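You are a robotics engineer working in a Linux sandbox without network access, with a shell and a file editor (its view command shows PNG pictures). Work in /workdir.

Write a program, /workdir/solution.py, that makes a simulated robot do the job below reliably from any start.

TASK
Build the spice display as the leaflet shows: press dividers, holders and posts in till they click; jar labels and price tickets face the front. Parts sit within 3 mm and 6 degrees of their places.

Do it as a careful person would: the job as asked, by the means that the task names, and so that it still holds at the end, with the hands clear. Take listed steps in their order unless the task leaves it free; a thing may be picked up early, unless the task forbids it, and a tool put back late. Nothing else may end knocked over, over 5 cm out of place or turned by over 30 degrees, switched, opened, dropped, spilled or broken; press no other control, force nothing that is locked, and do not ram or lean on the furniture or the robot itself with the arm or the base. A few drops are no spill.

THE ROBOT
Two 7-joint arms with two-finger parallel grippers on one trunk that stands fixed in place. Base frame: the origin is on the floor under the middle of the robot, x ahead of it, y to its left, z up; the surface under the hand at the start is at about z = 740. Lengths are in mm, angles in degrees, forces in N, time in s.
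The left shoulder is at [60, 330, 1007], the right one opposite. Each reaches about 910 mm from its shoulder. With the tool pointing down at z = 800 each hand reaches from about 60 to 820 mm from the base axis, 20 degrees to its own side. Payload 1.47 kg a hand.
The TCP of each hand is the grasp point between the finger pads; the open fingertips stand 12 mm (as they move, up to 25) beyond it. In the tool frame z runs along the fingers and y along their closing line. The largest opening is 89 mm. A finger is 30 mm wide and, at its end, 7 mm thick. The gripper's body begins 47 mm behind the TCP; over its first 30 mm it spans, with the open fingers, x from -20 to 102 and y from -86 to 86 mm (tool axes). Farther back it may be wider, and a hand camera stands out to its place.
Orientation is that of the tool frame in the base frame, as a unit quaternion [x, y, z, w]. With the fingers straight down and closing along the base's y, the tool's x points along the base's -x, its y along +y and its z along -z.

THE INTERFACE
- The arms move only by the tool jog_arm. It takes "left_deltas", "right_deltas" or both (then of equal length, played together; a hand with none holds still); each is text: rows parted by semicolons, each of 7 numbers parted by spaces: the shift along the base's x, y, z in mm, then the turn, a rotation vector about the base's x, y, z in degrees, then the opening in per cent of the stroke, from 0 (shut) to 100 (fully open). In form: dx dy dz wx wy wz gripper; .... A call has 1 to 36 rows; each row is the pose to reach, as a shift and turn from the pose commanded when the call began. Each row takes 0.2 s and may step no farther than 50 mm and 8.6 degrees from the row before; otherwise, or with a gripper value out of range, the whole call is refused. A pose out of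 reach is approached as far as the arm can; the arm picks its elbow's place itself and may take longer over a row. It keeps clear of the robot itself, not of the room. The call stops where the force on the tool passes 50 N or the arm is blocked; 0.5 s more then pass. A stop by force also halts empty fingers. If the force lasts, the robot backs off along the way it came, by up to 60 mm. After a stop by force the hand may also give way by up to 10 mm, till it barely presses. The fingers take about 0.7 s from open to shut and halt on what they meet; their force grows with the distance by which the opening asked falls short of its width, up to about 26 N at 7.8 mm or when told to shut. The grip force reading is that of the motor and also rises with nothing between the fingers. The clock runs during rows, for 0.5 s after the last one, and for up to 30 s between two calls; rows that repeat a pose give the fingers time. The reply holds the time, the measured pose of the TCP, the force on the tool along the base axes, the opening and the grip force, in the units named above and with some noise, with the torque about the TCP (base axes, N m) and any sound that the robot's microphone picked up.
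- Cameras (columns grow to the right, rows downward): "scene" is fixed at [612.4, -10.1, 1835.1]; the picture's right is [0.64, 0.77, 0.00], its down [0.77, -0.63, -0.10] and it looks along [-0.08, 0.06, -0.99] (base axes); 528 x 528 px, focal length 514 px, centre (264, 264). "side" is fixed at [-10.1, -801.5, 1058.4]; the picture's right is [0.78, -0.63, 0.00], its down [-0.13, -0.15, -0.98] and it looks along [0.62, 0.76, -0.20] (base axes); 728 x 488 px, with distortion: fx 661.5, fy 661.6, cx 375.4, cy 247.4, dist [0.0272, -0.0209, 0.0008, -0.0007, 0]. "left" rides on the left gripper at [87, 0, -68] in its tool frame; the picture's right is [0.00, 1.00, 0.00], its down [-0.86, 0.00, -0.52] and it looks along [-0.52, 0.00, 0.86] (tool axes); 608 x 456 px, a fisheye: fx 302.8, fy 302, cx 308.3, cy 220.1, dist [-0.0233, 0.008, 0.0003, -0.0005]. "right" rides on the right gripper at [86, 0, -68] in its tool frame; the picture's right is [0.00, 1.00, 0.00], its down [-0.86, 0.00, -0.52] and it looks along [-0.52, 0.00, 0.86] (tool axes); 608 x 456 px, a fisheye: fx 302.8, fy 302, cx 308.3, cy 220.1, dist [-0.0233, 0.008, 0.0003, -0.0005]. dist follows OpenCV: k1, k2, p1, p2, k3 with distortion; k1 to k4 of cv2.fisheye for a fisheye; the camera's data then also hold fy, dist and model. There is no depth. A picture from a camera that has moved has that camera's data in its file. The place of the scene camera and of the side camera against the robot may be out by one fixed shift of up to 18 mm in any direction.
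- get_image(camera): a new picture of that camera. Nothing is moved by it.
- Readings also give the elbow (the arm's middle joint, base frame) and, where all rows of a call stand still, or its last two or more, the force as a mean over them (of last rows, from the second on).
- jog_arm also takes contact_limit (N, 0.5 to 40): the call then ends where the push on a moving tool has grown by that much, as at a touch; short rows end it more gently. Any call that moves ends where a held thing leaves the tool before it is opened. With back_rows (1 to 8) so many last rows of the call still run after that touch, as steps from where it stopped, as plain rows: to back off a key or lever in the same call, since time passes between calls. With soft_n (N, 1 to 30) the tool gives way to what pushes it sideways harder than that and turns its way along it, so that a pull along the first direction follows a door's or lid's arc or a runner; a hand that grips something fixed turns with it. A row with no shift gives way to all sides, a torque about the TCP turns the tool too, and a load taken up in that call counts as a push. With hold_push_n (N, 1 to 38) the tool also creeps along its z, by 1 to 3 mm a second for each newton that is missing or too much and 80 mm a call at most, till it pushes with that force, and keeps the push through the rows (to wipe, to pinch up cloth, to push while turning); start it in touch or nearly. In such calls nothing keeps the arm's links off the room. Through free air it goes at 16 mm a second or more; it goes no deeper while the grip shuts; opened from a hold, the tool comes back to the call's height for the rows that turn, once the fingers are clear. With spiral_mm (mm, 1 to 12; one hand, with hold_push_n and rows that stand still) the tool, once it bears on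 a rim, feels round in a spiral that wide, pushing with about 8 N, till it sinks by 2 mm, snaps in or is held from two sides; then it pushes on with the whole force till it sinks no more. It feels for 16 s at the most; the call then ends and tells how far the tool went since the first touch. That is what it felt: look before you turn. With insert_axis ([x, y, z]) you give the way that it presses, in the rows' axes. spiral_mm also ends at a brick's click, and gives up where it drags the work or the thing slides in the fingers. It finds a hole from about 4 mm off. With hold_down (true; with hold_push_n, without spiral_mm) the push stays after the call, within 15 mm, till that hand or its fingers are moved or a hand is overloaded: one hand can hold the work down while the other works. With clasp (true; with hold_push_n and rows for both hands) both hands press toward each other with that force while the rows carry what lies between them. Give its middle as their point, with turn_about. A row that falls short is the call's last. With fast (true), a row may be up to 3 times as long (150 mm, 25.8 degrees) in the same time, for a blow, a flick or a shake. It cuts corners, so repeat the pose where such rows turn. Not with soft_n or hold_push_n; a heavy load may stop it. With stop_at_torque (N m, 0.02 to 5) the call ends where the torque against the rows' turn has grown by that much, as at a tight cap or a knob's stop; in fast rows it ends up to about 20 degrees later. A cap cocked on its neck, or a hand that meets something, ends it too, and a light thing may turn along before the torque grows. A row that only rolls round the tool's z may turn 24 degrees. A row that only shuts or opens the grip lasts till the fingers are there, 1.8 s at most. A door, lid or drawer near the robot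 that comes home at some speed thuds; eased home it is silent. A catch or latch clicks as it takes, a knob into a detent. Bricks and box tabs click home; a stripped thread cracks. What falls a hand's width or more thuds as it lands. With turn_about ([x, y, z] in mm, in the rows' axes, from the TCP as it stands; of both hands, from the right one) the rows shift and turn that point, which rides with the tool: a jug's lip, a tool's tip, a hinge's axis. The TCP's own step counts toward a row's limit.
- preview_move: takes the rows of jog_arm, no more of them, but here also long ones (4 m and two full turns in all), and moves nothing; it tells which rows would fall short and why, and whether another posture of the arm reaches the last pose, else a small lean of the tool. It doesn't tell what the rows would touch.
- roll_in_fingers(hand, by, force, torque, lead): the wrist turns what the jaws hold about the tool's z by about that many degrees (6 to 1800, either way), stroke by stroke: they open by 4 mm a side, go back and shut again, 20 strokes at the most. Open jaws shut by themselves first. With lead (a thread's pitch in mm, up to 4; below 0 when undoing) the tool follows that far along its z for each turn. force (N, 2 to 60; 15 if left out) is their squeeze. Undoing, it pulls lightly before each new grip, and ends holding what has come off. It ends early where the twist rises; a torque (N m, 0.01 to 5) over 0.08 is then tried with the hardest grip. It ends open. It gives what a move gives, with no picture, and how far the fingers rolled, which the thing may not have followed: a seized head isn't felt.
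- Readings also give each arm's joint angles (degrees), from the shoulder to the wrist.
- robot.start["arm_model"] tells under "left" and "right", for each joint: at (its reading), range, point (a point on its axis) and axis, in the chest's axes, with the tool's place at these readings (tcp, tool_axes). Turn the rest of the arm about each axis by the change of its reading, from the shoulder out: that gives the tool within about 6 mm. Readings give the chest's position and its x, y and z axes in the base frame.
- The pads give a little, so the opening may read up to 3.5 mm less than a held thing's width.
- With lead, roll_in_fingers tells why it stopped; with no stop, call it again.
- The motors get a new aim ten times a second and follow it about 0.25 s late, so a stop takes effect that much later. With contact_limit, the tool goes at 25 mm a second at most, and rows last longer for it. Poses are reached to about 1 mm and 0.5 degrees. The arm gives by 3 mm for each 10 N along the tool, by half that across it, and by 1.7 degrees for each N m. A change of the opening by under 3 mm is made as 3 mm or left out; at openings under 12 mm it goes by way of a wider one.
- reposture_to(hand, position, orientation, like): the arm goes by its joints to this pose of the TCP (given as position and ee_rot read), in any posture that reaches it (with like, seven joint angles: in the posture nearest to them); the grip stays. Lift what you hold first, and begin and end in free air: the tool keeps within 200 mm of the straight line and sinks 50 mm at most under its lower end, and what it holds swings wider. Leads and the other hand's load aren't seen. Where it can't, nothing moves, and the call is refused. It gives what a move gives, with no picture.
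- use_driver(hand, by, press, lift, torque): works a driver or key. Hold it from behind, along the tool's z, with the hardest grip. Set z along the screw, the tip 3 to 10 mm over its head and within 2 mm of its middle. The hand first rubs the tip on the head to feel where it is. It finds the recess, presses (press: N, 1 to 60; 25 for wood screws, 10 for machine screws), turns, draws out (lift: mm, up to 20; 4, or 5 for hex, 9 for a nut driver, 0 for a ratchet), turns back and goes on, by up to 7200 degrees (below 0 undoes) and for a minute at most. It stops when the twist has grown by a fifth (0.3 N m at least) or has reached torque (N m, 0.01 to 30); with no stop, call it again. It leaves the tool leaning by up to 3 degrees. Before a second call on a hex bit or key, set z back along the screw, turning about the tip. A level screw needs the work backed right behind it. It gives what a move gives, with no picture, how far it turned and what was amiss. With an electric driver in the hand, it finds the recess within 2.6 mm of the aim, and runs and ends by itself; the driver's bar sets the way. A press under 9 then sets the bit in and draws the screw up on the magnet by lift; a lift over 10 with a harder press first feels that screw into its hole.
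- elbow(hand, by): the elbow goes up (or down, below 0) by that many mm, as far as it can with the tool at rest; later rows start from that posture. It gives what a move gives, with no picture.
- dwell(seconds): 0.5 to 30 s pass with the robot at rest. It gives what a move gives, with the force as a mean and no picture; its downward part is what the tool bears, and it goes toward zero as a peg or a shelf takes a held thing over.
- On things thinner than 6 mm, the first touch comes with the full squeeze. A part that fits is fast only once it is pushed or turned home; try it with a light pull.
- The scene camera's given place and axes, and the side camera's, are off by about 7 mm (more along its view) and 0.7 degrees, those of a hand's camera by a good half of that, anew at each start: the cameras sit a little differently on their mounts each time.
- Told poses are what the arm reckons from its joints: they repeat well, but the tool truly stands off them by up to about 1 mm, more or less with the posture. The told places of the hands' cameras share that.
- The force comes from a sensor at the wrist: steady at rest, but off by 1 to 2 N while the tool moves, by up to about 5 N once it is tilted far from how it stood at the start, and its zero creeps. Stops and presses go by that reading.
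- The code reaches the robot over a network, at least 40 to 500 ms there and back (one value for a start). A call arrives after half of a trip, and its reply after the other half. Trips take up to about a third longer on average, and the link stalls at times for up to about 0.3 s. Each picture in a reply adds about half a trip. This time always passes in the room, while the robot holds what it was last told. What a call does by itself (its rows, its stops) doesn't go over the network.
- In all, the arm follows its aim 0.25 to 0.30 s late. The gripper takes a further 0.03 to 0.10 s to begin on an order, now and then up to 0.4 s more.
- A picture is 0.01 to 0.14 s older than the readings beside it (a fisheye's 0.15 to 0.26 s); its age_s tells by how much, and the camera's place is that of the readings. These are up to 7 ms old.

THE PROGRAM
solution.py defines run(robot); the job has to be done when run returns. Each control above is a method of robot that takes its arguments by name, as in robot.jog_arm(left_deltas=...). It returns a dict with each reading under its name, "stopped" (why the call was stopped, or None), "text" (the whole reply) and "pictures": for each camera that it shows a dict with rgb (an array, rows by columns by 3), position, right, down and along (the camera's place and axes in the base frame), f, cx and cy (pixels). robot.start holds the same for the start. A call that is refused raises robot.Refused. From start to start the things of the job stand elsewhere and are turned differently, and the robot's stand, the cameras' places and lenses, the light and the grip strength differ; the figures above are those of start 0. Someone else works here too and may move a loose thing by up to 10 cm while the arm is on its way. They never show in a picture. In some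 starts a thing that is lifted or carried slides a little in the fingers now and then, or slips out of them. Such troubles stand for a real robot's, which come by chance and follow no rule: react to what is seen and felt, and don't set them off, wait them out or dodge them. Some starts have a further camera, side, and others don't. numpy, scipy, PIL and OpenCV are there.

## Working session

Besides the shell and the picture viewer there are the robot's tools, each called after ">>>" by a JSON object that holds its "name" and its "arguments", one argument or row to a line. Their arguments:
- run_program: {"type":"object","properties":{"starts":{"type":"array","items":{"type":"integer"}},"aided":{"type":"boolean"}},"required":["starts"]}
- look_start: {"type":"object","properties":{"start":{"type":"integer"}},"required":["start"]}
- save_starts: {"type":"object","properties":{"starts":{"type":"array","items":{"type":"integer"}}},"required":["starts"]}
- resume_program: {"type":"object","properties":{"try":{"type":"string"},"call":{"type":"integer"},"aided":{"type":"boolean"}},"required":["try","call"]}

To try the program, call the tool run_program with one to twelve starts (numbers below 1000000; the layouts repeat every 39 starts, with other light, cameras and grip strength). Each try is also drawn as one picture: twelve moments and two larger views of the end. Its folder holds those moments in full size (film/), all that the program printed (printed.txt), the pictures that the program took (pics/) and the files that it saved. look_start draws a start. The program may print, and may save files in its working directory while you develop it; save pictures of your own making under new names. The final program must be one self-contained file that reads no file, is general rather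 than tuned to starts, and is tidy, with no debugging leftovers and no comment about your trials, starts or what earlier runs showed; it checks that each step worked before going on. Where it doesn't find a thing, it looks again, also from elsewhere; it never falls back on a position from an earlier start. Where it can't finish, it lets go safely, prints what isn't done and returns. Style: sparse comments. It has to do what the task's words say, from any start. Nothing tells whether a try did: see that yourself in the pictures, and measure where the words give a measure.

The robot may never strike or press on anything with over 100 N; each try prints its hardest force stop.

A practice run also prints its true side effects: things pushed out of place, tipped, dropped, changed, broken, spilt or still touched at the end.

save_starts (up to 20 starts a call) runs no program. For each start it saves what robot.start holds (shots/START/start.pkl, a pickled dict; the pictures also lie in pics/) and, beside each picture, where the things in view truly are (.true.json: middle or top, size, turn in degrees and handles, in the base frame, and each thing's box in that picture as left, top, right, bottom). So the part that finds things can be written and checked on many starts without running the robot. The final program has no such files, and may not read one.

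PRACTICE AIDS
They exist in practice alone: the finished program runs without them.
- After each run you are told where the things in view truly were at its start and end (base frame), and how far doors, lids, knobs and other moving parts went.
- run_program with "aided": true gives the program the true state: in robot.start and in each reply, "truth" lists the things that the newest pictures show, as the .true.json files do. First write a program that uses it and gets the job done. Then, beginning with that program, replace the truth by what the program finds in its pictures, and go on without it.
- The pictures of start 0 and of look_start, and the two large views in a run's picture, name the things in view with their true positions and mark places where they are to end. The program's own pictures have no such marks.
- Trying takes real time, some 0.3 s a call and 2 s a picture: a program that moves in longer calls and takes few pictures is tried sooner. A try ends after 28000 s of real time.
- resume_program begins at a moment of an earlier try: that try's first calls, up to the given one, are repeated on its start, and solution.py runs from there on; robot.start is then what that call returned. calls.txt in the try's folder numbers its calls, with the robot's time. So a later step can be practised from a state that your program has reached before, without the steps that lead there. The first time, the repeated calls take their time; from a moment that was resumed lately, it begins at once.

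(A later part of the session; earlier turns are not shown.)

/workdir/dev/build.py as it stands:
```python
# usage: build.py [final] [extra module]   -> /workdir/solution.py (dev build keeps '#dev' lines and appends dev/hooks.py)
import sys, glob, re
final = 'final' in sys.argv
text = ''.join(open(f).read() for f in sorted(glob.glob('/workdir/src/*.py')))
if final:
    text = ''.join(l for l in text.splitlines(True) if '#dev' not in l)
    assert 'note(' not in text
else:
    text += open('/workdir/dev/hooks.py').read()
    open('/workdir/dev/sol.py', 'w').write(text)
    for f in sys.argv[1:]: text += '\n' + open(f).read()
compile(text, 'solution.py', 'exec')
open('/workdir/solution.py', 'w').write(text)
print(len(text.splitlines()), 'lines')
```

```bash
cd /workdir; python3 dev/build.py final; wc solution.py src/*.py; cat src/f_job.py | head -420
```

```text
2278 lines
  2278  15356 118241 solution.py
   282   1716  12312 src/a_shapes.py
   154    897   7257 src/b_vision.py
   246   1748  13156 src/b_vision2.py
   271   2231  15831 src/b_vision3.py
   413   2467  20005 src/c_arms.py
   202   1712  11489 src/d_plan.py
   243   1641  13931 src/e_look.py
   499   3169  26539 src/f_job.py
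  4588  30937 238761 total


# ---------------------------------------------------------------- handling

# The axes that may point up when a part is put aside.
STABLE = {'divider': (Y, -Y), 'post': (X,), 'holder': (X, -X), 'ticket': (X, -X), 'jar': (Z, X), 'sign': (Z, X, -X)}


def offset(part, goal):
    """How far the part's lower end is from where the goal has it, and by how many degrees it is turned."""
    foot = [(0, 0, part.shape.lo[2])] if part.kind in ROUND else part.shape.corners[part.shape.corners[:, 2] <= 0]
    degrees = angle(part.pose[:3, 2], goal[:3, 2]) if part.kind == 'post' else norm(rotvec(part.pose @ inv(goal)))
    return norm(moved(part.pose, foot) - moved(goal, foot)).max(), degrees


def upright(part):
    return part.pose[2, 2] > .9


def entered(part):
    """Whether a part that is to be pressed in has its pegs in the holes already."""
    if part.kind not in PRESSED or part.goal is None:
        return False
    off = (part.pose - part.goal)[:3, 3]
    return upright(part) and norm(off[:2]) < 2.5 and off[2] < 4.5


class Hands(Scene):
    """Takes parts up, passes them from hand to hand and puts them aside."""

    nudges = 0

    def holder_of(self, part):
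        return next((arm for arm in self.arms if arm.held is part), None)

    def plan_for(self, part, goals, without=()):
        holding = None
        if arm := self.holder_of(part):
            holding = Stance(arm, Grasp(part.kind, inv(arm.grip), arm.width), part.pose, False)
            holding.cost = holding.extra = 0.0
            holding.grasp.possible = True
        return plan(self.arms, part, goals, [t for t in self.known(part) if t not in without], holding)

    def fetch(self, part, goals, make_way=True):
        """Brings the part into a hand that can set it down at one of the goals; returns that hand's stance there."""
        for attempt in range(8):
            if part.pose is None:
                self.hunt(part)
            if not self.holder_of(part):
                self.study(part)
            way = self.plan_for(part, goals)
            if way is None and not make_way:
                break
            if way is None:
                self.make_way(part, goals)
                continue
            note('plan', part, part.pose, way.cost, way.pick.arm.side, pt(way.pick.tcp), way.pick.gap, way.place.arm.side, pt(way.place.tcp), way.place.gap)  #dev
            if self.holder_of(part) or self.pick(part, way.pick, attempt > 0):
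                if way.meet is not None:
                    self.hand_over(part, way)
                return way.place
        raise Trouble(f'the {part} could not be taken up')

    def pick(self, part, stance, lenient):
        """Takes the part up, unless a last look shows that it has moved."""
        arm, grasp = stance.arm, stance.grasp
        arm.set_gap(stance.gap)
        arm.travel(stance.hover())
        view = arm.look()
        if not self.confirm(part, view, lenient):
            return False
        self.review([view], part)
        options = [Stance(arm, grasp, part.pose @ flat(0, 0, 0, yaw), False) for yaw in TURNS.get(part.kind, (0,))]
        now = min(options, key=lambda s: norm(rotvec(s.tcp @ inv(stance.tcp))))
        if (norm((now.tcp - stance.tcp)[:3, 3]) > 6 or norm(rotvec(now.tcp @ inv(stance.tcp))) > 16
                or now.judge(self.known(part)) == np.inf):
            return False
        if now.gap != stance.gap:
            arm.set_gap(now.gap)
        arm.line(now.hover())
        part.origin = part.pose
        self.grasp(arm, part, now.tcp, grasp)
        if not entered(part) and arm.feel(now.way * (36 if part.kind == 'post' else 14), 25, 5):
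            self.let_go(arm, now.gap, now.way)
            part.lose()
            raise Trouble(f'the {part} would not come up')
        return True

    def grasp(self, arm, part, tcp, grasp):
        start, gap = arm.aim, arm.opening * STROKE / 100
        touched = arm.feel((tcp - start)[:3, 3], 7, 5) and norm((tcp - arm.pose)[:3, 3]) > 3
        if not touched:
            # Both fingers have to bear on the ground, or one of them rides over a thin part.
            if grasp.by_edges and not self.holder_of(part) and abs(part.pose[2, 2]) < .6 and arm.feel(-10 * Z, 3.5, 1):
                arm.jog([shifted(arm.aim, -4 * Z)] * 3)
            arm.set_gap(0, 3)
        if touched or not max(grasp.width - 4.5, .6) < arm.gap < grasp.width + 2.5:
            missed = f'the fingers did not close on the {part} ({arm.gap:.1f} mm)'
            grasp.distrust()
            arm.set_gap(gap, 2)
            arm.line(start)
            if not self.holder_of(part):
                part.lose()
            raise Trouble(missed)
        off = inv(arm.pose) @ tcp
        arm.held, arm.width, arm.sag = part, grasp.width, np.zeros(3)
        arm.grip = pose(off[:3, 3] * (1, 0, 1), turn(Y, rotvec(off)[1])) @ inv(grasp.tcp)
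        part.placed, part.views = False, []

    def let_go(self, arm, gap, way):
        """Opens and draws back till the fingertips are clear of the part."""
        part, arm.held = arm.held, None
        arm.set_gap(gap, 3)
        reach = (moved(part.pose, part.shape.corners) @ way).max() - (moved(arm.pose, gripper(round(gap)).corners) @ way).min()
        arm.line(shifted(arm.aim, way * min(reach + 25, 75)), 12)

    def hand_over(self, part, way):
        giver, taker, grasp = way.pick.arm, way.place.arm, way.place.grasp
        if not taker.parked():
            taker.park()
        giver.travel(way.meet @ inv(giver.grip))
        taker.set_gap(grasp.width + 16)
        taker.travel(backed(part.pose @ grasp.tcp, 55))
        self.measure(giver, [taker.look(), giver.look()])
        taker.line(backed(part.pose @ grasp.tcp, 45))
        self.grasp(taker, part, part.pose @ grasp.tcp, grasp)
        self.let_go(giver, giver.width + 16, -giver.pose[:3, 2])
        giver.park()

    def measure(self, arm, views):
        """Finds how the part sits in the fingers, whose own view comes last; tells whether all of that was seen."""
        part, others, own = arm.held, self.known(arm.held), views[-1]
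        start, sight = shifted(part.pose, own.sag - arm.sag), unit(part.centre - own.eye)
        lay = lambda spread, shift: fit(part, views, others, spread, arm.pose[:3, :3], shifted(start, shift))
        best = lay((1, .4, 1, .2, .6, .2), 0)
        for doubt in (1, 3):
            slid = max((lay(doubt * np.array([2, .4, 2.5, .3, 3, .3]), shift) for shift in (0, 3 * sight, -3 * sight, -5 * Z, -10 * Z)),
                       key=lambda result: result[1])
            T, met, length = best = slid if slid[1] > best[1] + .04 else best
            if met > .6 and length > 40:
                break
        if met < .5 or length < 40:
            return False
        margin = np.inf
        if part.kind == 'jar':
            U, margin = facing_label(part, T, views, others)
            note('label', yaw_of(inv(T) @ U), margin)  #dev
            T = U if margin > CLEAR else T
        elif part.kind == 'ticket' and part.hints:
            T = upright_print(part, T, views, others)[0]
        elif part.kind == 'post' and part.hints:
            U, other, _ = fit(part, views, others, (.5,) * 6, start=T @ pose(115.2 * Z, turn(Y, 180)))
            note('ends', met, other, [view.id for view in views])  #dev
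            T = U if other > met + .04 else T
        part.pose, arm.grip, arm.sag = T, inv(arm.pose) @ T, own.sag
        return margin > CLEAR

    def spots(self, part, ups=()):
        """Poses on the mats, clear of all else: the handiest two for each heading and each way up, by default the stable ones."""
        others = [t for t in self.known(part) if t.kind not in FLOORS]
        shoulder = min((arm.shoulder for arm in self.arms), key=lambda point: norm(point - part.centre))
        ups = ups or sorted(STABLE[part.kind], key=lambda up: -up @ (part.pose[2, :3] + 3 * Z))
        for up, yaw in itertools.product(ups, (0, 90, -90, 180)):
            R, options = turn(Z, yaw) @ (self.base.pose[:3, :3] if up is Z else levelled(part.pose, up)), []
            for mat, x, y in itertools.product(self.mats.values(), range(-110, 111, 22), range(-88, 89, 22)):
                T = pose(moved(mat.pose, (x, y, 0)) - np.r_[(R @ part.shape.centre)[:2], (part.shape.corners @ R[2]).min()], R)
                points = moved(T, part.shape.points[::4])
                if (abs(moved(inv(mat.pose), points)[:, :2]) < mat.shape.hi[:2] - 7).all() and mat.distance(points + 8 * Z, 8) > 7.5:
                    if (room := min(t.distance(points, 70) for t in others)) > 12:
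                        options.append((norm((T[:3, 3] - shoulder)[:2]) / 100 - room / 15, T))
            poses = [T for _, T in sorted(options, key=lambda option: option[0])]
            yield from poses[:1] + [T for T in poses if norm((T - poses[0])[:3, 3]) > 70][:1]

    def put_aside(self, part, spot):
        note('aside', part, spot)  #dev
        stance = self.fetch(part, [spot], make_way=False)
        arm = stance.arm
        arm.travel(shifted(stance.where, 20 * Z) @ inv(arm.grip))
        if not arm.feel(-26 * Z, 3, 1.5):
            arm.feel(-6 * Z, 3, 1)
        self.let_go(arm, stance.gap, Z)
        part.pose = at_rest(part, part.pose, self.known(part), self.table)
        self.confirm(part, arm.look())

    def make_way(self, part, goals):
        """Moves what is in the way, or the part itself, so that the part can then be brought to a goal."""
        nearness = lambda t: min(apart(t, Thing(part.kind, T), 140) for T in (part.pose, *goals))
        near = sorted((t for t in self.known(part) if t in self.parts and nearness(t) < 140), key=nearness)
        loose = [t for t in near if not t.placed and (t.kind in ('jar', 'sign') or not upright(t))]
        if self.clear(part, goals, loose):
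            return
        for spot in self.spots(part):
            if self.plan_for(part, [spot]) and plan(self.arms, Thing(part.kind, spot), goals, self.known(part)):
                return self.put_aside(part, spot)
        if self.clear(part, goals, loose + [t for t in near if t.placed and t.kind not in PRESSED]):
            return
        if self.holder_of(part):
            raise Trouble(f'there is no way to bring the {part} to its place')
        # Failing all that, the part is moved into the open just as it lies or leans.
        for spot in self.spots(part, [part.pose[2, :3]]):
            if self.plan_for(part, [spot]):
                return self.put_aside(part, spot)
        self.nudge(part, goals)

    def clear(self, part, goals, movable):
        """Puts one of the movable things aside, if without them the part could get to a goal; tells whether it did."""
        if not movable or self.holder_of(part) or not self.plan_for(part, goals, movable):
            return False
        rest = [t for t in self.known(part) if t not in movable]
        for blocker in sorted(movable, key=lambda t: not self.plan_for(part, goals, [t]))[:3]:
            for spot in itertools.islice(self.spots(blocker), 8):
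                if self.plan_for(blocker, [spot]) and plan(self.arms, part, goals, rest + [Thing(blocker.kind, spot)]):
                    self.put_aside(blocker, spot)
                    return True
        return False

    def shifts(self, part, goals):
        """The free ways to slide a lying part: first those after which it can be taken, then those that gain most room."""
        others, options = self.known(part), []
        there = lambda shift: Thing(part.kind, shifted(part.pose, shift))
        least = [min(apart(part, t), .5) for t in others]
        for way in heading(yaw_of(self.base.pose) + np.arange(0, 360, 45)):
            for length in range(15, 181, 15):
                x, y, _ = part.centre + length * way - self.base.centre
                if x < -170 or abs(y) > 480 or any(apart(there(length * way + 2 * Z), t) < room for t, room in zip(others, least)):
                    break
                room = sum(apart(there(length * way), t, 40) for t in others if t.kind not in FLOORS or t.pose[2, 3] > part.centre[2])
                far = min(norm((part.centre + length * way - arm.shoulder)[:2]) for arm in self.arms)
                options += [(length / 8 + 2 * max(far - 670, 0) - room, length * way)] * (length % 30 == 0)
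        shifts = [shift for _, shift in sorted(options, key=lambda option: option[0])]
        yield from (shift for shift in shifts[:10] if plan(self.arms, there(shift), goals, others))
        yield from RNG.permutation(shifts[:3])

    def fingertips_at(self, tip, way, obstacles):
        """An arm, and a pose from which its shut fingertips can slide that way from the point; None if there is none."""
        for lean, arm, yaw in itertools.product((0, 25, 45), self.nearest_arms(tip), range(0, 360, 45)):
            R = turn(unit(np.cross(tip - arm.shoulder, Z)), lean) @ tool_axes(180 + yaw)
            T = pose(np.r_[(tip - fingertip(0) * R[:, 2])[:2], tip[2] - (gripper(0).corners @ R[2]).min()], R)
            poses = [shifted(T, way * f + 3 * Z) for f in np.linspace(0, 1, 5)]
            if (all(arm.posture(U) is not None for U in poses[::4])
                    and min(self.room(moved(U, gripper(0).points), obstacles, 3) for U in poses + [shifted(T, 30 * Z)]) > 1.5):
                return arm, T
        return None

    def nudge(self, part, goals):
        """Slides or tips a fallen part out of a tight place with the shut fingertips, from behind or from on top."""
        others, corners = self.known(part), moved(part.pose, part.shape.corners)
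        floor = functools.partial(floor_under, things=others, table=self.table)
        ground, top = floor(part.centre), corners[:, 2].max()
        self.nudges += 1
        for shift in () if upright(part) else self.shifts(part, goals):
            behind = part.centre - unit(shift) * (((part.centre - corners) @ unit(shift)).max() + 20)
            pushes = [(np.r_[behind[:2], ground], shift + 10 * unit(shift))]
            if top > ground + 25:
                pushes.append((np.r_[behind[:2], top - 6], shift + 10 * unit(shift)))
            elif floor(part.centre + shift) == ground:
                pushes.append((np.r_[part.centre[:2], top], shift))
            for tip, way in pushes[::1 if self.nudges % 3 else -1]:
                if found := self.fingertips_at(tip, way, others):
                    note('drag', part, tip, way)  #dev
                    arm, T = found
                    arm.set_gap(0)
                    arm.travel(shifted(T, (top - tip[2] + 20) * Z))
                    arm.feel((T - arm.aim)[:3, 3] + (-6 if floor(tip) == ground else 2) * Z, 3.5, 1.5)
                    if way is shift:
                        arm.jog([shifted(arm.aim, way * f) for f in np.clip(np.linspace(-.2, 1, 36), 0, 1)], hold_push_n=8)
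                    else:
                        arm.feel(way, 12, 4)
                    arm.line(shifted(arm.aim, 50 * Z))
                    part.pose = shifted(part.pose, shift)
                    return part.lose()
        part.lose()
        raise Trouble(f'there is no way to grip the {part}')

    def recover(self, trouble=None, keep=None):
        """Frees the hands of all but the part to keep, and takes the free ones out of the way."""
        for arm in sorted(self.arms, key=lambda arm: not (isinstance(trouble, Slipped) and trouble.arm is arm)):
            with contextlib.suppress(Trouble):
                if isinstance(trouble, Slipped) and trouble.arm is arm and (part := arm.held):
                    arm.held = None
                    part.lose()
                    arm.set_gap(arm.width + 16)
                    arm.feel(40 * Z, 15, 5)
                elif arm.held and arm.held is not keep:
                    self.put_down(arm)
        for arm in self.arms:
            with contextlib.suppress(Trouble):
                if not arm.held and not isinstance(trouble, Slipped):
                    arm.park()

    def put_down(self, arm):
        """Sets what the hand holds on a mat, or failing that on whatever is under it."""
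        part = arm.held
        with contextlib.suppress(Trouble):
            for spot in itertools.islice((T for T in self.spots(part) if self.plan_for(part, [T])), 1):
                self.put_aside(part, spot)
        if arm := self.holder_of(part):
            with contextlib.suppress(Slipped):
                any(arm.feel(-90 * Z, 4, 2.5) for _ in range(4))
            self.let_go(arm, arm.width + 12, Z)
        if part.pose is not None:
            part.lose()


# ---------------------------------------------------------------- the job

# How far above its seat a part first meets what takes it.
ENTRY = {'divider': 8, 'post': 10, 'holder': 8, 'ticket': 18, 'jar': 40, 'sign': 18}
WATCH_FROM = {'divider': 230, 'post': 240, 'holder': 190, 'ticket': 190, 'jar': 230, 'sign': 290}


class Step:
    def __init__(self, name, kind, colour, place):
        self.name, self.kind, self.colour, self.place = name, kind, colour, pose(place)
        self.part = None

    def done(self):
        return bool(self.part and self.part.placed)


class Job(Hands):
    def steps(self):
        """The leaflet's steps in their order."""
        lanes = list(zip(self.lanes, LANES))
        return ([Step(f'divider {i}', 'divider', None, p) for i, p in enumerate(DIVIDER_PLACES, 1)]
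                + [Step(f'post {i}', 'post', None, p) for i, p in enumerate(POST_PLACES, 1)]
                + [Step(f'holder {i}', 'holder', None, (HOLDER_X, y, 0)) for i, y in enumerate(LANES, 1)]
                + [Step(f'{colour} ticket', 'ticket', colour, (HOLDER_X, y, TICKET_Z)) for colour, y in lanes]
                + [Step(f'{row} {colour} jar', 'jar', colour, (x, y, 0))
                   for row, x in zip(('back', 'front'), JAR_ROWS) for colour, y in (lanes[1], lanes[0], lanes[2])]
                + [Step('sign', 'sign', None, SIGN_PLACE)])

    def install(self, step):
        note('STEP', step.name, DEV['t'], DEV['calls'], time.process_time(), time.time() - DEV['wall'])  #dev
        for arm in self.arms:
            arm.barred = []
        for left in range(8)[::-1]:
            try:
                step.part = step.part or self.choose(step)
                step.part.goal = self.base.pose @ step.place
                stance = self.fetch(step.part, [step.part.goal])
                place = inv(self.base.pose) @ stance.where
                self.seat(stance.arm, place, stance.gap)
                if not step.done():
                    self.inspect(stance.arm, step.part, place, .7 if left > 4 else 1)
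            except Trouble as trouble:
                note('TROUBLE', trouble)  #dev
                self.recover(trouble, step.part if left % 2 else None)
                if not left and not step.done():
                    raise
            if step.done():
                return

    def choose(self, step):
        """Of the parts that would do, the easiest."""
        spare = [t for t in self.parts if (t.kind, t.colour) == (step.kind, step.colour) and not t.placed]
        if len(spare) == 1:
            return spare[0]
        ways = [t.pose is not None and self.plan_for(t, [self.base.pose @ step.place]) for t in spare]
        return spare[int(np.argmin([way.cost if way else 99 for way in ways]))]

    def observe(self, arm, part, place, height, again=0):
        """Both hands' views of the part; the free hand looks along the line on which the fingers close, if it can."""
        goal = self.base.pose @ place
        azimuths = np.degrees(np.arctan2(*arm.pose[1::-1, 1])) + np.array([0, 180])
        if part.kind == 'jar':
            azimuths = yaw_of(goal) + np.array([125, -125])
        elif part.kind == 'ticket' and part.hints:
            azimuths = yaw_of(goal) + np.array([180])
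        points = np.outer((-.95, -.8, .8, .95), part.shape.hi * (1, 1, 0)) + height * Z
        view = arm.other.watch(moved(goal, (0, 0, 30)), azimuths + (0, 40, -40)[again % 3], 38, WATCH_FROM[part.kind], 75,
                               again > 0, part, points)
        return self.anchor([view for view in (view, arm.look()) if view])

    def over(self, place, height):
        return shifted(self.base.pose @ place, height * Z)

    def align(self, arm, place):
        """Brings the held part just over its place, as both hands' cameras see it."""
        part, misses = arm.held, 0
        for i in range(4):
            height = ENTRY[part.kind] + (6 if i else 11)
            goal = self.over(place, height) @ inv(arm.grip)
            near = norm((goal - arm.aim)[:2, 3]) < 12 and norm(rotvec(goal @ inv(arm.aim))) < 12
            (arm.line if near else arm.travel)(goal)
            views = self.observe(arm, part, place, 18 * (part.kind == 'jar'), misses)
            seen = len(views) > 1 and self.measure(arm, views)
            distance, degrees = offset(part, self.over(place, height))
            note('align', i, part.pose, distance, degrees, seen, [view.id for view in views])  #dev
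            if degrees > 10:
                raise Trouble(f'the {part} has turned in the fingers')
            if seen and distance < 2.5 and degrees < 2.5:
                break
            misses += not seen
        arm.line(self.over(place, ENTRY[part.kind] + 3) @ inv(arm.grip))

    def seat(self, arm, place, gap):
        """Lowers the held part into its place, presses it till it clicks if it is of that kind, and lets go."""
        part, pressed = arm.held, arm.held.kind in PRESSED
        height = lambda: part.pose[2, 3] - self.over(place, 0)[2, 3]
        for attempt in range(4):
            if attempt or not entered(part):
                self.align(arm, place)
            clicks = self.clicks
            if attempt and part.kind != 'jar':
                arm.jog([arm.aim] * 3, hold_push_n=30 if pressed else 8, spiral_mm=2 + attempt, insert_axis=[0, 0, -1])
            elif pressed:
                arm.feel(-(height() + 30) * Z, 30, 1.5)
            else:
                arm.feel(-(height() + .8) * Z, 4, 1.5)
            home = self.clicks > clicks if pressed else height() < 7
            note('seat', part, home, part.pose, self.over(place, 0))  #dev
            # A pressed part that resists a light pull is fast, even if no click was heard.
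            if home or arm.feel((ENTRY[part.kind] + 10 - height()) * Z, 6, 2) and pressed and height() < 3:
                # As the hand gives way after a press it can draw the part up again.
                for _ in range(3 * pressed):
                    arm.feel(-25 * Z, 24, 1.5)
                    if arm.force[2] > -2.5:
                        break
                part.pose, part.placed = self.over(place, 0), pressed
```

```bash
cd /workdir; sed -n 421,900p src/f_job.py
```

```text
                return self.let_go(arm, gap, Z)
        raise Trouble(f'the {part} would not go in')

    def inspect(self, arm, part, place, leeway):
        """Checks by sight that a part that was set down is within that share of the allowed 3 mm and 6 degrees."""
        for again in range(3):
            views, others = self.observe(arm, part, place, .7 * part.shape.hi[2], again), self.known(part)
            seen = Sighting(Blotch(part, views, others), others, self.over(place, 0), (2, 2, .3, .4, .4, 2))
            if seen.worth > (.75 if part.kind == 'ticket' else .55):
                part.pose, part.views = seen.pose, views
                break
        else:
            part.lose()
            self.hunt(part)
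        if part.kind == 'jar':
            T, margin = facing_label(part, part.pose, part.views, others)
            part.pose = T if margin > CLEAR else part.pose @ flat(0, 0, 0, label_end(part.pose, part.views, others))
        else:
            leeway = 1.3
        distance, degrees = offset(part, self.over(place, 0))
        note('inspect', part, part.pose, distance, degrees, seen.worth, [view.id for view in views])  #dev
        if distance > 3 * leeway or degrees > 6 * leeway:
            raise Trouble(f'the {part} is off its place')
        part.placed = True

    def audit(self, steps):
        """Looks from all round whether the parts of these steps, which stand loose, are still in their places."""
        views = self.surround(self.base.centre, 270, 40)
        for step in steps:
            part, others = step.part, self.known(step.part)
            blotch = Blotch(part, views, others)
            seen = max((Sighting(blotch, others, part.pose, (s, s, .5, .5, .5, 2)) for s in (1.5, 6)), key=lambda s: s.worth)
            if seen.length < 100:
                continue
            part.pose, part.views = seen.pose, views
            if not self.read_print(part):
                part.pose = seen.pose
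            distance, degrees = min(offset(part, self.over(step.place @ flat(0, 0, 0, yaw), 0)) for yaw in TURNS.get(part.kind, (0,)))
            note('checked', part, seen.worth, seen.length, distance, degrees, [view.id for view in views])  #dev
            if seen.worth < .5 or distance > 3.5 or degrees > 9:
                note('audit', part)  #dev
                part.lose()

    def build(self, steps):
        """Takes the steps in their order, and again those whose parts turn out to have been disturbed."""
        pending = lambda: [step for step in steps if not step.done()]
        for _ in range(len(steps) + 12):
            step = pending()[0]
            self.install(step)
            if step.kind not in PRESSED and all(other.kind != step.kind for other in pending()):
                self.audit([step for step in steps if step.done() and step.kind not in PRESSED])
            if not pending():
                return
        raise Trouble('the parts do not stay in their places')


def run(robot):
    job, steps = Job(robot), []
    try:
        for twist in (0, 15, -15):
            try:
                job.survey(twist)
                break
            except Trouble as trouble:
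                note('TROUBLE', trouble)  #dev
                job.recover()
                if twist < 0:
                    raise
        steps = job.steps()
        job.build(steps)
        print('The display is built.')
    except Exception as trouble:
        note('CRASH' * (not isinstance(trouble, Trouble)), __import__('traceback').format_exc())  #dev
        print(f'Stopped: {trouble}. Not done:', ', '.join(step.name for step in steps if not step.done()) or 'all steps')
    finally:
        DEV['until'] = 1e9  #dev
        job.recover()
        note('END', DEV['t'], DEV['calls'], time.process_time(), time.time() - DEV['wall'])  #dev
        job.overview()  #dev
```

```bash
cd /workdir; cat src/c_arms.py
```

```text
# ---------------------------------------------------------------- arms

CAMERA = np.array([86.4, 0, -68])
STROKE = 88.8
LINK_RADII, AMPLE, ARMS_APART = (65, 62, 50, 44), 8, 28
LINK_SHAPES = [Shape([rod(r, -.6 * r, length)], 40) for r, length in zip(LINK_RADII, (330, 380, 150, 20))]
COLUMN = Shape([rod(75, -270, 75)], 40)


class Slipped(Trouble):
    """The part that an arm held has left the fingers."""

    def __init__(self, arm):
        super().__init__(f'the {arm.held} slipped out of the fingers')
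        self.arm = arm


class Short(Trouble):
    """An arm could not get to a pose."""


def eased(length, top):
    """Fractions of a way, one a row, with steps that grow to top and shrink again."""
    n = 1
    while (steps := np.minimum(np.minimum(np.arange(1, n + 1), np.arange(n, 0, -1)) / 3, 1)).sum() * top < length:
        n += 1
    return np.cumsum(steps) / steps.sum()


def same(a, b):
    return norm((a - b)[:3, 3]) < .3 and norm(rotvec(a @ inv(b))) < .2


def glide(a, b, laps=0, step=40.0):
    """Poses along the line from a to b; laps adds whole turns about the vertical."""
    relative = b[:3, :3] @ a[:3, :3].T
    twist = yaw_of(relative)
    swing = rotvec(relative @ turn(Z, -twist))
    twist += 360 * laps
    shift = b[:3, 3] - a[:3, 3]
    rows = max(norm(shift) / step, np.hypot(twist, norm(swing)) / 7.8)
    return [pose(a[:3, 3] + t * shift, turn(swing, t) @ turn(Z, t * twist) @ a[:3, :3]) for t in eased(rows, 1)]


class Arm:
    def __init__(self, rig, side):
        self.rig, self.side = rig, side
        start = rig.robot.start
        model = start['arm_model'][side]
        chest = pose(start['chest position'], np.array(start['chest axes']).T)
        self.zero, self.limits = np.radians(model['at']), np.radians(model['range'])
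        self.pivots, self.axes = moved(chest, model['point']), unit(np.array(model['axis']) @ chest[:3, :3].T)
        self.tool = chest @ pose(model['tcp'], Rotation.from_matrix(np.array(model['tool_axes']).T).as_matrix())
        self.cross = np.array([np.cross(np.eye(3), a) for a in self.axes])
        self.square = self.cross @ self.cross
        self.shoulder = self.pivots[1]
        self.outward = np.sign(self.shoulder[1])
        self.home = pose(self.shoulder + (440, 70 * self.outward, 10), tool_axes(180))
        self.column = Thing('column', pose(self.shoulder), shape=COLUMN)
        self.opening, self.barred = 100.0, []
        self.aim = self.held = self.grip = self.width = self.mount = None
        self.white, self.sag = np.full(3, 170.0), np.zeros(3)

    def read(self, reply):
        value = lambda name: np.array(reply[f'{self.side}_{name}'], float)
        self.pose = pose(value('position'), Rotation.from_quat(value('ee_rot')).as_matrix())
        self.q, self.gap = np.radians(value('joint angles')), float(value('finger_gap'))
        self.force = value('contact_force')
        if self.aim is None:
            self.aim = self.pose
        if self.held:
            self.held.pose = self.pose @ self.grip

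    @property
    def other(self):
        return next(arm for arm in self.rig.arms if arm is not self)

    # Kinematics

    def forward(self, q):
        d = (q - self.zero)[:, None, None]
        steps = np.eye(3) + np.sin(d) * self.cross + (1 - np.cos(d)) * self.square
        R, t, pivots, axes = np.eye(3), np.zeros(3), np.empty((7, 3)), np.empty((7, 3))
        for i in range(7):
            pivots[i], axes[i] = R @ self.pivots[i] + t, R @ self.axes[i]
            R = R @ steps[i]
            t = pivots[i] - R @ self.pivots[i]
        return pose(t, R) @ self.tool, pivots, axes

    def solve(self, goal, q, upright=False):
        """Joint angles for the pose by least motion from q, as the controller finds them, or None."""
        for _ in range(25 if upright else 8):
            T, pivots, axes = self.forward(q)
            M = goal[:3, :3] @ T[:3, :3].T
            error = np.r_[(goal[:3, 3] - T[:3, 3]) / 300, (M - M.T)[[2, 0, 1], [1, 2, 0]] / 2]
            if norm(error) < 1.5e-3:
                return q
            J = np.r_[np.cross(axes, T[:3, 3] - pivots).T / 300, axes.T]
            J[:, 2] *= .3 if upright else 1
            step = J.T @ np.linalg.solve(J @ J.T + 1e-4 * np.eye(6), error)
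            step[2] *= .3 if upright else 1
            q = q + step * min(1, .45 / abs(step).max())
        return None

    def slack(self, q):
        """Degrees to spare from the joints' limits, the stretched or tightly folded elbow and the straight wrist."""
        inside = np.minimum(q - self.limits[:, 0], self.limits[:, 1] - q).min()
        inside, elbow, wrist = np.degrees([inside, q[3], q[5]])
        return min(inside, 2 * (elbow - 38), 2 * (165 - elbow), wrist)

    def posture(self, goal):
        """An elbow-up posture that reaches the pose with ease; None if there is none or the arm has lately failed to get there."""
        for T in self.barred:
            if norm((T - goal)[:2, 3]) < 35 and angle(T[:3, 2], goal[:3, 2]) < 8 and angle(T[:3, 0], goal[:3, 0]) < 40:
                return None
        wrist = goal[:3, 3] - 247 * goal[:3, 2] - self.shoulder
        if norm(wrist) > 725 or norm(wrist[:2]) < 170:
            return None
        q = np.radians([0, 20, 0, 95, 0, 65, 0])
        q[0] = np.arctan2(wrist[1], wrist[0]) * self.axes[0, 2]
        T, _, axes = self.forward(q)
        q[6] = np.radians(yaw_of(T[:3, :3].T @ goal[:3, :3])) * np.sign(axes[6] @ T[:3, 2])
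        q = self.solve(goal, q, upright=True)
        if q is not None:
            q[6] = np.radians(wrap(np.degrees(q[6])))
        return q if q is not None and self.slack(q) > 14 else None

    def joints(self, q):
        T, pivots, _ = self.forward(q)
        return np.r_[pivots[[1, 3, 4, 6]], [T[:3, 3] - 160 * T[:3, 2]]]

    def bodies(self, camera=True):
        """The hand and the links as things."""
        joints = self.joints(self.q)
        things = [Thing('hand', self.pose, shape=gripper(round(self.gap), camera))]
        for a, b, shape in zip(joints, joints[1:], LINK_SHAPES):
            R = Rotation.align_vectors([b - a], [Z])[0].as_matrix()
            things.append(Thing('link', pose(a, R), shape=shape))
        return things

    # Clearance

    def link_room(self, q, obstacles):
        """How far the links keep from the obstacles, up to ample."""
        joints = self.joints(q)
        lines = [np.linspace(a, b, int(norm(b - a) // 40) + 2) for a, b in zip(joints, joints[1:])]
        links = [t for t in obstacles if t.shape in LINK_SHAPES[:3]]
        return min([self.rig.room(line, obstacles, r + AMPLE) - r for line, r in zip(lines, LINK_RADII)]
                   + [t.distance(line, r + ARMS_APART + AMPLE) - r - ARMS_APART for line, r in zip(lines[:3], LINK_RADII) for t in links])

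    def room(self, T, obstacles, within):
        """How far the hand and its load keep from the obstacles at that pose."""
        points = gripper(round(self.gap), True).points
        if self.held:
            points = np.r_[points, moved(self.grip, self.held.shape.points)]
        return self.rig.room(moved(T, points), obstacles + [self.column, self.other.column], within)

    def obstacles(self):
        """All that is known to be about, and lost parts where they may have come to stand."""
        guessed = [Thing(t.kind, T) for t in self.rig.things if t.pose is None for T in (t.origin, t.goal) if T is not None]
        return [t for t in self.rig.things if t.pose is not None and t is not self.held] + guessed + self.other.bodies()

    def route(self, goal, margin=14):
        """The poses of the lowest way up, across and down to the goal that the arm can follow, or None."""
        obstacles, start = self.obstacles(), self.aim
        margins = (min(self.room(start, obstacles, 5), 5) - 1, margin, min(self.room(goal, obstacles, 5), 5) - 1)
        level = lambda T, z: shifted(T, max(z - T[2, 3], 0) * Z)
        lowest = min(start[2, 3], goal[2, 3])
        if not self.held and norm((goal - start)[:2, 3]) > 60:
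            lowest = max(lowest, self.rig.table + 135)
        for draw, rise, laps in itertools.product((0, 70, 160), (0, 15, 30, 50, 75, 105, 140, 190, 250), (0, 1, -1)):
            z = lowest + rise
            a, b = level(start, z), level(goal, z)
            if abs(yaw_of(b[:3, :3] @ a[:3, :3].T) + 360 * laps) > 350:
                continue
            across = glide(a, b, laps, 25 if draw else 40)
            for t, T in zip(np.linspace(0, 1, len(across) + 1)[1:], across):
                T[:2, 3] += draw * np.sin(np.pi * t) * unit((self.shoulder - T[:3, 3])[:2])
            legs = [glide(start, a, step=20), across, glide(b, goal, step=20)]
            if self.passable(legs, margins, obstacles):
                return [T for leg, first in zip(legs, (start, a, b)) if not same(first, leg[-1]) for T in leg + leg[-1:]]
        return None

    def passable(self, legs, margins, obstacles):
        if any(self.room(leg[-1], obstacles, max(margins)) < max(margins) for leg in legs[:-1]):
            return False
        q, postures, least = self.q, [], min(5, self.slack(self.q) - .5)
        for T in itertools.chain(*legs):
            q = self.solve(T, q)
            if q is None or self.slack(q) < least:
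                return False
            postures.append(q)
        before = self.pose
        for leg, margin in zip(legs, margins):
            for T in leg:
                if any(self.room(U, obstacles, margin + 1) < margin for U in (T, shifted(T, (before - T)[:3, 3] / 2))):
                    return False
                before = T
        least = self.link_room(self.q, obstacles) - 2
        return all(self.link_room(q, obstacles) >= least for q in postures[::-2])

    # Motion

    def deltas(self, poses):
        rows = [np.r_[T[:3, 3] - self.aim[:3, 3], rotvec(T[:3, :3] @ self.aim[:3, :3].T), self.opening] for T in poses]
        return {f'{self.side}_deltas': ';'.join(' '.join(f'{v:.3f}' for v in row) for row in rows)}

    def reaches(self, poses):
        return 'fall short' not in self.rig.robot.preview_move(**self.deltas(poses))['text']

    def jog(self, poses, **options):
        """Plays the poses; tells whether a touch ended it."""
        stopped = self.rig.call('jog_arm', **self.deltas(poses), **options)['stopped']
        # The arm comes to rest up to a millimetre off its aim, so the aim is only eased toward the reading.
        off, turned = (self.pose - poses[-1])[:3, 3], rotvec(self.pose @ inv(poses[-1]))
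        self.aim = self.pose
        if not stopped and norm(off) < 1.8 and norm(turned) < 1.2:
            self.aim = pose(poses[-1][:3, 3] + off / 4, turn(turned, .25) @ poses[-1][:3, :3])
        elif not stopped and 'contact_limit' in options and norm(self.force) > 7:
            self.aim = poses[-1]
            return self.jog([self.pose] * 2) or True
        emptied = 'left the tool' in (stopped or '')
        if self.held and (emptied or self.gap < self.width - 5):
            raise Slipped(self)
        if stopped and not options and not emptied:
            raise Trouble(stopped)
        return bool(stopped)

    def follow(self, poses):
        while poses:
            n = next((i for i, T in enumerate(poses[:36]) if norm(rotvec(T @ inv(self.aim))) > 170), 36)
            part, poses = poses[:n], poses[n:]
            self.jog(part)
            if norm(part[-1][:3, 3] - self.pose[:3, 3]) > 15 or norm(rotvec(part[-1] @ inv(self.pose))) > 5:
                self.back_off()
                raise Short(f'the {self.side} arm fell short')

    def line(self, goal, step=20.0):
        if not same(self.aim, goal):
            self.follow(glide(self.aim, goal, step=step) + [goal])

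    def feel(self, way, force, speed):
        """Moves by that vector, at most speed mm a row, till the push has grown by force."""
        n = int(np.clip(np.ceil(norm(way) / speed), 1, 35))
        return self.jog([shifted(self.aim, way * i / n) for i in [*range(1, n + 1), n]], contact_limit=force)

    def set_gap(self, gap, rows=1):
        self.opening = float(np.clip(100 * gap / STROKE, 0, 100))
        self.jog([self.aim] * rows)

    def straighten(self):
        """Brings the elbow back over the arm's line; the tool may sway, so this needs free air."""
        like = self.posture(self.pose)
        if like is not None and abs(like - self.q).max() > np.radians(20):
            self.rig.call('reposture_to', hand=self.side, position=self.pose[:3, 3].tolist(), like=np.degrees(like).tolist(),
                          orientation=Rotation.from_matrix(self.pose[:3, :3]).as_quat().tolist())
            self.aim = self.pose

    def tidy(self):
        if self.held or abs(self.q[2]) < np.radians(45):
            return
        like = self.posture(self.pose)
        if like is None or abs(like - self.q).max() > np.radians(80) or self.room(self.pose, self.obstacles(), 60) < 60:
            self.park()
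        else:
            self.straighten()

    def travel(self, goal):
        if not self.other.held and norm((goal - self.other.pose)[:2, 3]) < 125:
            self.other.park()
        self.tidy()
        way = self.route(goal)
        # A load is not swung high over the other hand if that can make room.
        if way and self.held and not (self.other.held or self.other.parked()):
            way = way if max(T[2, 3] for T in way) < max(self.aim[2, 3], goal[2, 3]) + 150 else None
        for arm in (self.other, self):
            if way is None and not arm.parked() and (arm is self or not arm.held):
                arm.park()
                way = self.route(goal)
        try:
            if (way := way if way is not None else self.route(goal, 8)) is None:
                raise Trouble(f'the {self.side} arm has no free way')
            self.follow(way)
        except Trouble as trouble:
            self.barred += [goal] * (not isinstance(trouble, Slipped))
            raise

    def parked(self):
        return norm(self.pose[:3, 3] - self.home[:3, 3]) < 20

    def go_home(self):
        for goal in (self.home, pose(self.home[:3, 3], self.pose[:3, :3])):
            if (way := self.route(goal)) is not None:
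                self.follow(way)
                self.straighten()
                return True
        return False

    def back_off(self):
        """Moves a little in whichever direction gains most room; tells whether any was free."""
        obstacles = self.obstacles()
        margin = min(self.room(self.aim, obstacles, 5), 5) - 1
        goals = [shifted(self.aim, 70 * unit(d)) for d in itertools.product((0, -1, 1), (self.outward, 0), (1, 0, -1)) if any(d)]
        for goal in sorted(goals, key=lambda T: norm((T - self.home)[:3, 3]) / 3 - self.room(T, obstacles, 50)):
            way = glide(self.aim, goal, step=15)
            if self.passable([way], [margin], obstacles) and self.reaches(way):
                self.jog(way + [goal])
                return True
        return False

    def park(self):
        for _ in range(4):
            with contextlib.suppress(Short):
                if self.go_home():
                    return
                if (self.other.held or self.other.parked() or not self.other.go_home()) and not self.back_off():
                    if self.pose[2, 3] > self.home[2, 3] or self.feel(40 * Z, 8, 5):
                        break
        raise Trouble(f'the {self.side} arm has no free way home')

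    # Camera

    def look(self):
        view = View(self.rig.picture(self.side))
        view.anchor = pose(self.pose[:3, 3], view.pose[:3, :3])
        if self.mount is None:
            self.mount = inv(view.anchor) @ view.pose
        view.pose, view.white = view.anchor @ self.mount, self.white
        view.blockers = self.bodies(camera=False) + self.other.bodies()
        note('look', self, view)  #dev
        return view

    def viewpoint(self, target, azimuth, elevation, distance, lean):
        """The tool pose that puts the camera on that side of the target, the fingers leaning toward it."""
        eye = target + distance * (np.cos(np.radians(elevation)) * heading(azimuth) + np.sin(np.radians(elevation)) * Z)
        R = tool_axes(azimuth + 180, lean)
        return pose(eye - R @ CAMERA, R)

    def watch(self, target, azimuths, elevation=55, distance=230, stray=60, fresh=False, part=None, points=None):
        """Looks at the target from as near to one of the azimuths as is free and shows those points of the part."""
        @functools.cache
        def misplaced(*eye):
            d = eye - target
            off = min(abs(wrap(np.degrees(np.arctan2(d[1], d[0])) - a)) for a in azimuths) * (elevation < 85)
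            hidden = 1 - unhidden(np.array(eye), moved(part.pose, points), solid).mean() if part else 0
            return off / 15 + 9 * (off > stray + 1) + abs(90 - angle(d, Z) - elevation) / 8 + abs(norm(d) - distance) / 40 + 9 * hidden

        def misfit(T):
            eye = moved(T, CAMERA)
            return misplaced(*eye.round()) + (angle(target - eye, T[:3, :3] @ (-.42, 0, .91)) / 20) ** 2

        self.tidy()
        obstacles, tries = self.obstacles(), 0
        solid = [t for t in obstacles if t.kind != 'zone' and t is not part]
        obstacles += [Thing(t.kind, shifted(t.pose, h * Z), shape=t.shape) for t in self.other.bodies() for h in (-20, 45)]
        options = [] if fresh else [(misfit(self.pose) - 1.2, self.pose)]
        for centre, da, de, dd, aim in itertools.product(azimuths, range(-stray, stray + 1, 15), (0, -10, 12, 25),
                                                         (0, 45, 100), (10, 25, 40)):
            lean = 90 - (elevation + de) - aim
            if elevation + de <= 90 and -30 <= lean <= 50:
                T = self.viewpoint(target, centre + da, elevation + de, distance + dd, lean)
                options.append((misfit(T) + abs(da) / 60 + abs(lean) / 40 + norm(rotvec(T @ inv(self.pose))) / 150, T))
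        for cost, T in sorted(options, key=lambda option: option[0]):
            if cost > 15 or tries == 12:
                break
            q = self.q if T is self.pose else self.posture(T)
            if q is None or self.room(T, obstacles, 16) < (8 if T is self.pose else 16) or self.link_room(q, obstacles) < AMPLE:
                continue
            if T is self.pose:
                return self.look()
            if (way := self.route(T)) is not None:
                with contextlib.suppress(Trouble):
                    self.follow(way)
                    return self.look()
            tries += 1
            if tries == 3 and not self.parked() and self.go_home():
                return self.watch(target, azimuths, elevation, distance, stray, True, part, points)
        return None


class Rig:
    """The robot and what is known of the things round it."""

    def __init__(self, robot):
        self.robot, self.things, self.table, self.clicks = robot, [], 740.0, 0
        self.arms = [Arm(self, side) for side in ('left', 'right')]
        for arm in self.arms:
            arm.read(robot.start)

    def call(self, control, **arguments):
        try:
            reply = getattr(self.robot, control)(**arguments)
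        except self.robot.Refused as refusal:
            raise Trouble(f'{control} was refused: {refusal}')
        for arm in self.arms:
            arm.read(reply)
        self.clicks += sum('snap' in line or 'click' in line for line in reply['text'].split('\n') if 'heard' in line)
        note('call', self, control, arguments, reply)  #dev
        return reply

    def picture(self, camera):
        return self.robot.get_image(camera=camera)['pictures'][camera]

    def room(self, points, obstacles, within):
        lo, hi = points.min(0), points.max(0)
        least = min(within, lo[2] - self.table)
        for thing in obstacles:
            centre = thing.centre
            if norm(centre - np.clip(centre, lo, hi)) < thing.shape.radius + within:
                least = min(least, thing.distance(points, within))
        return least
```

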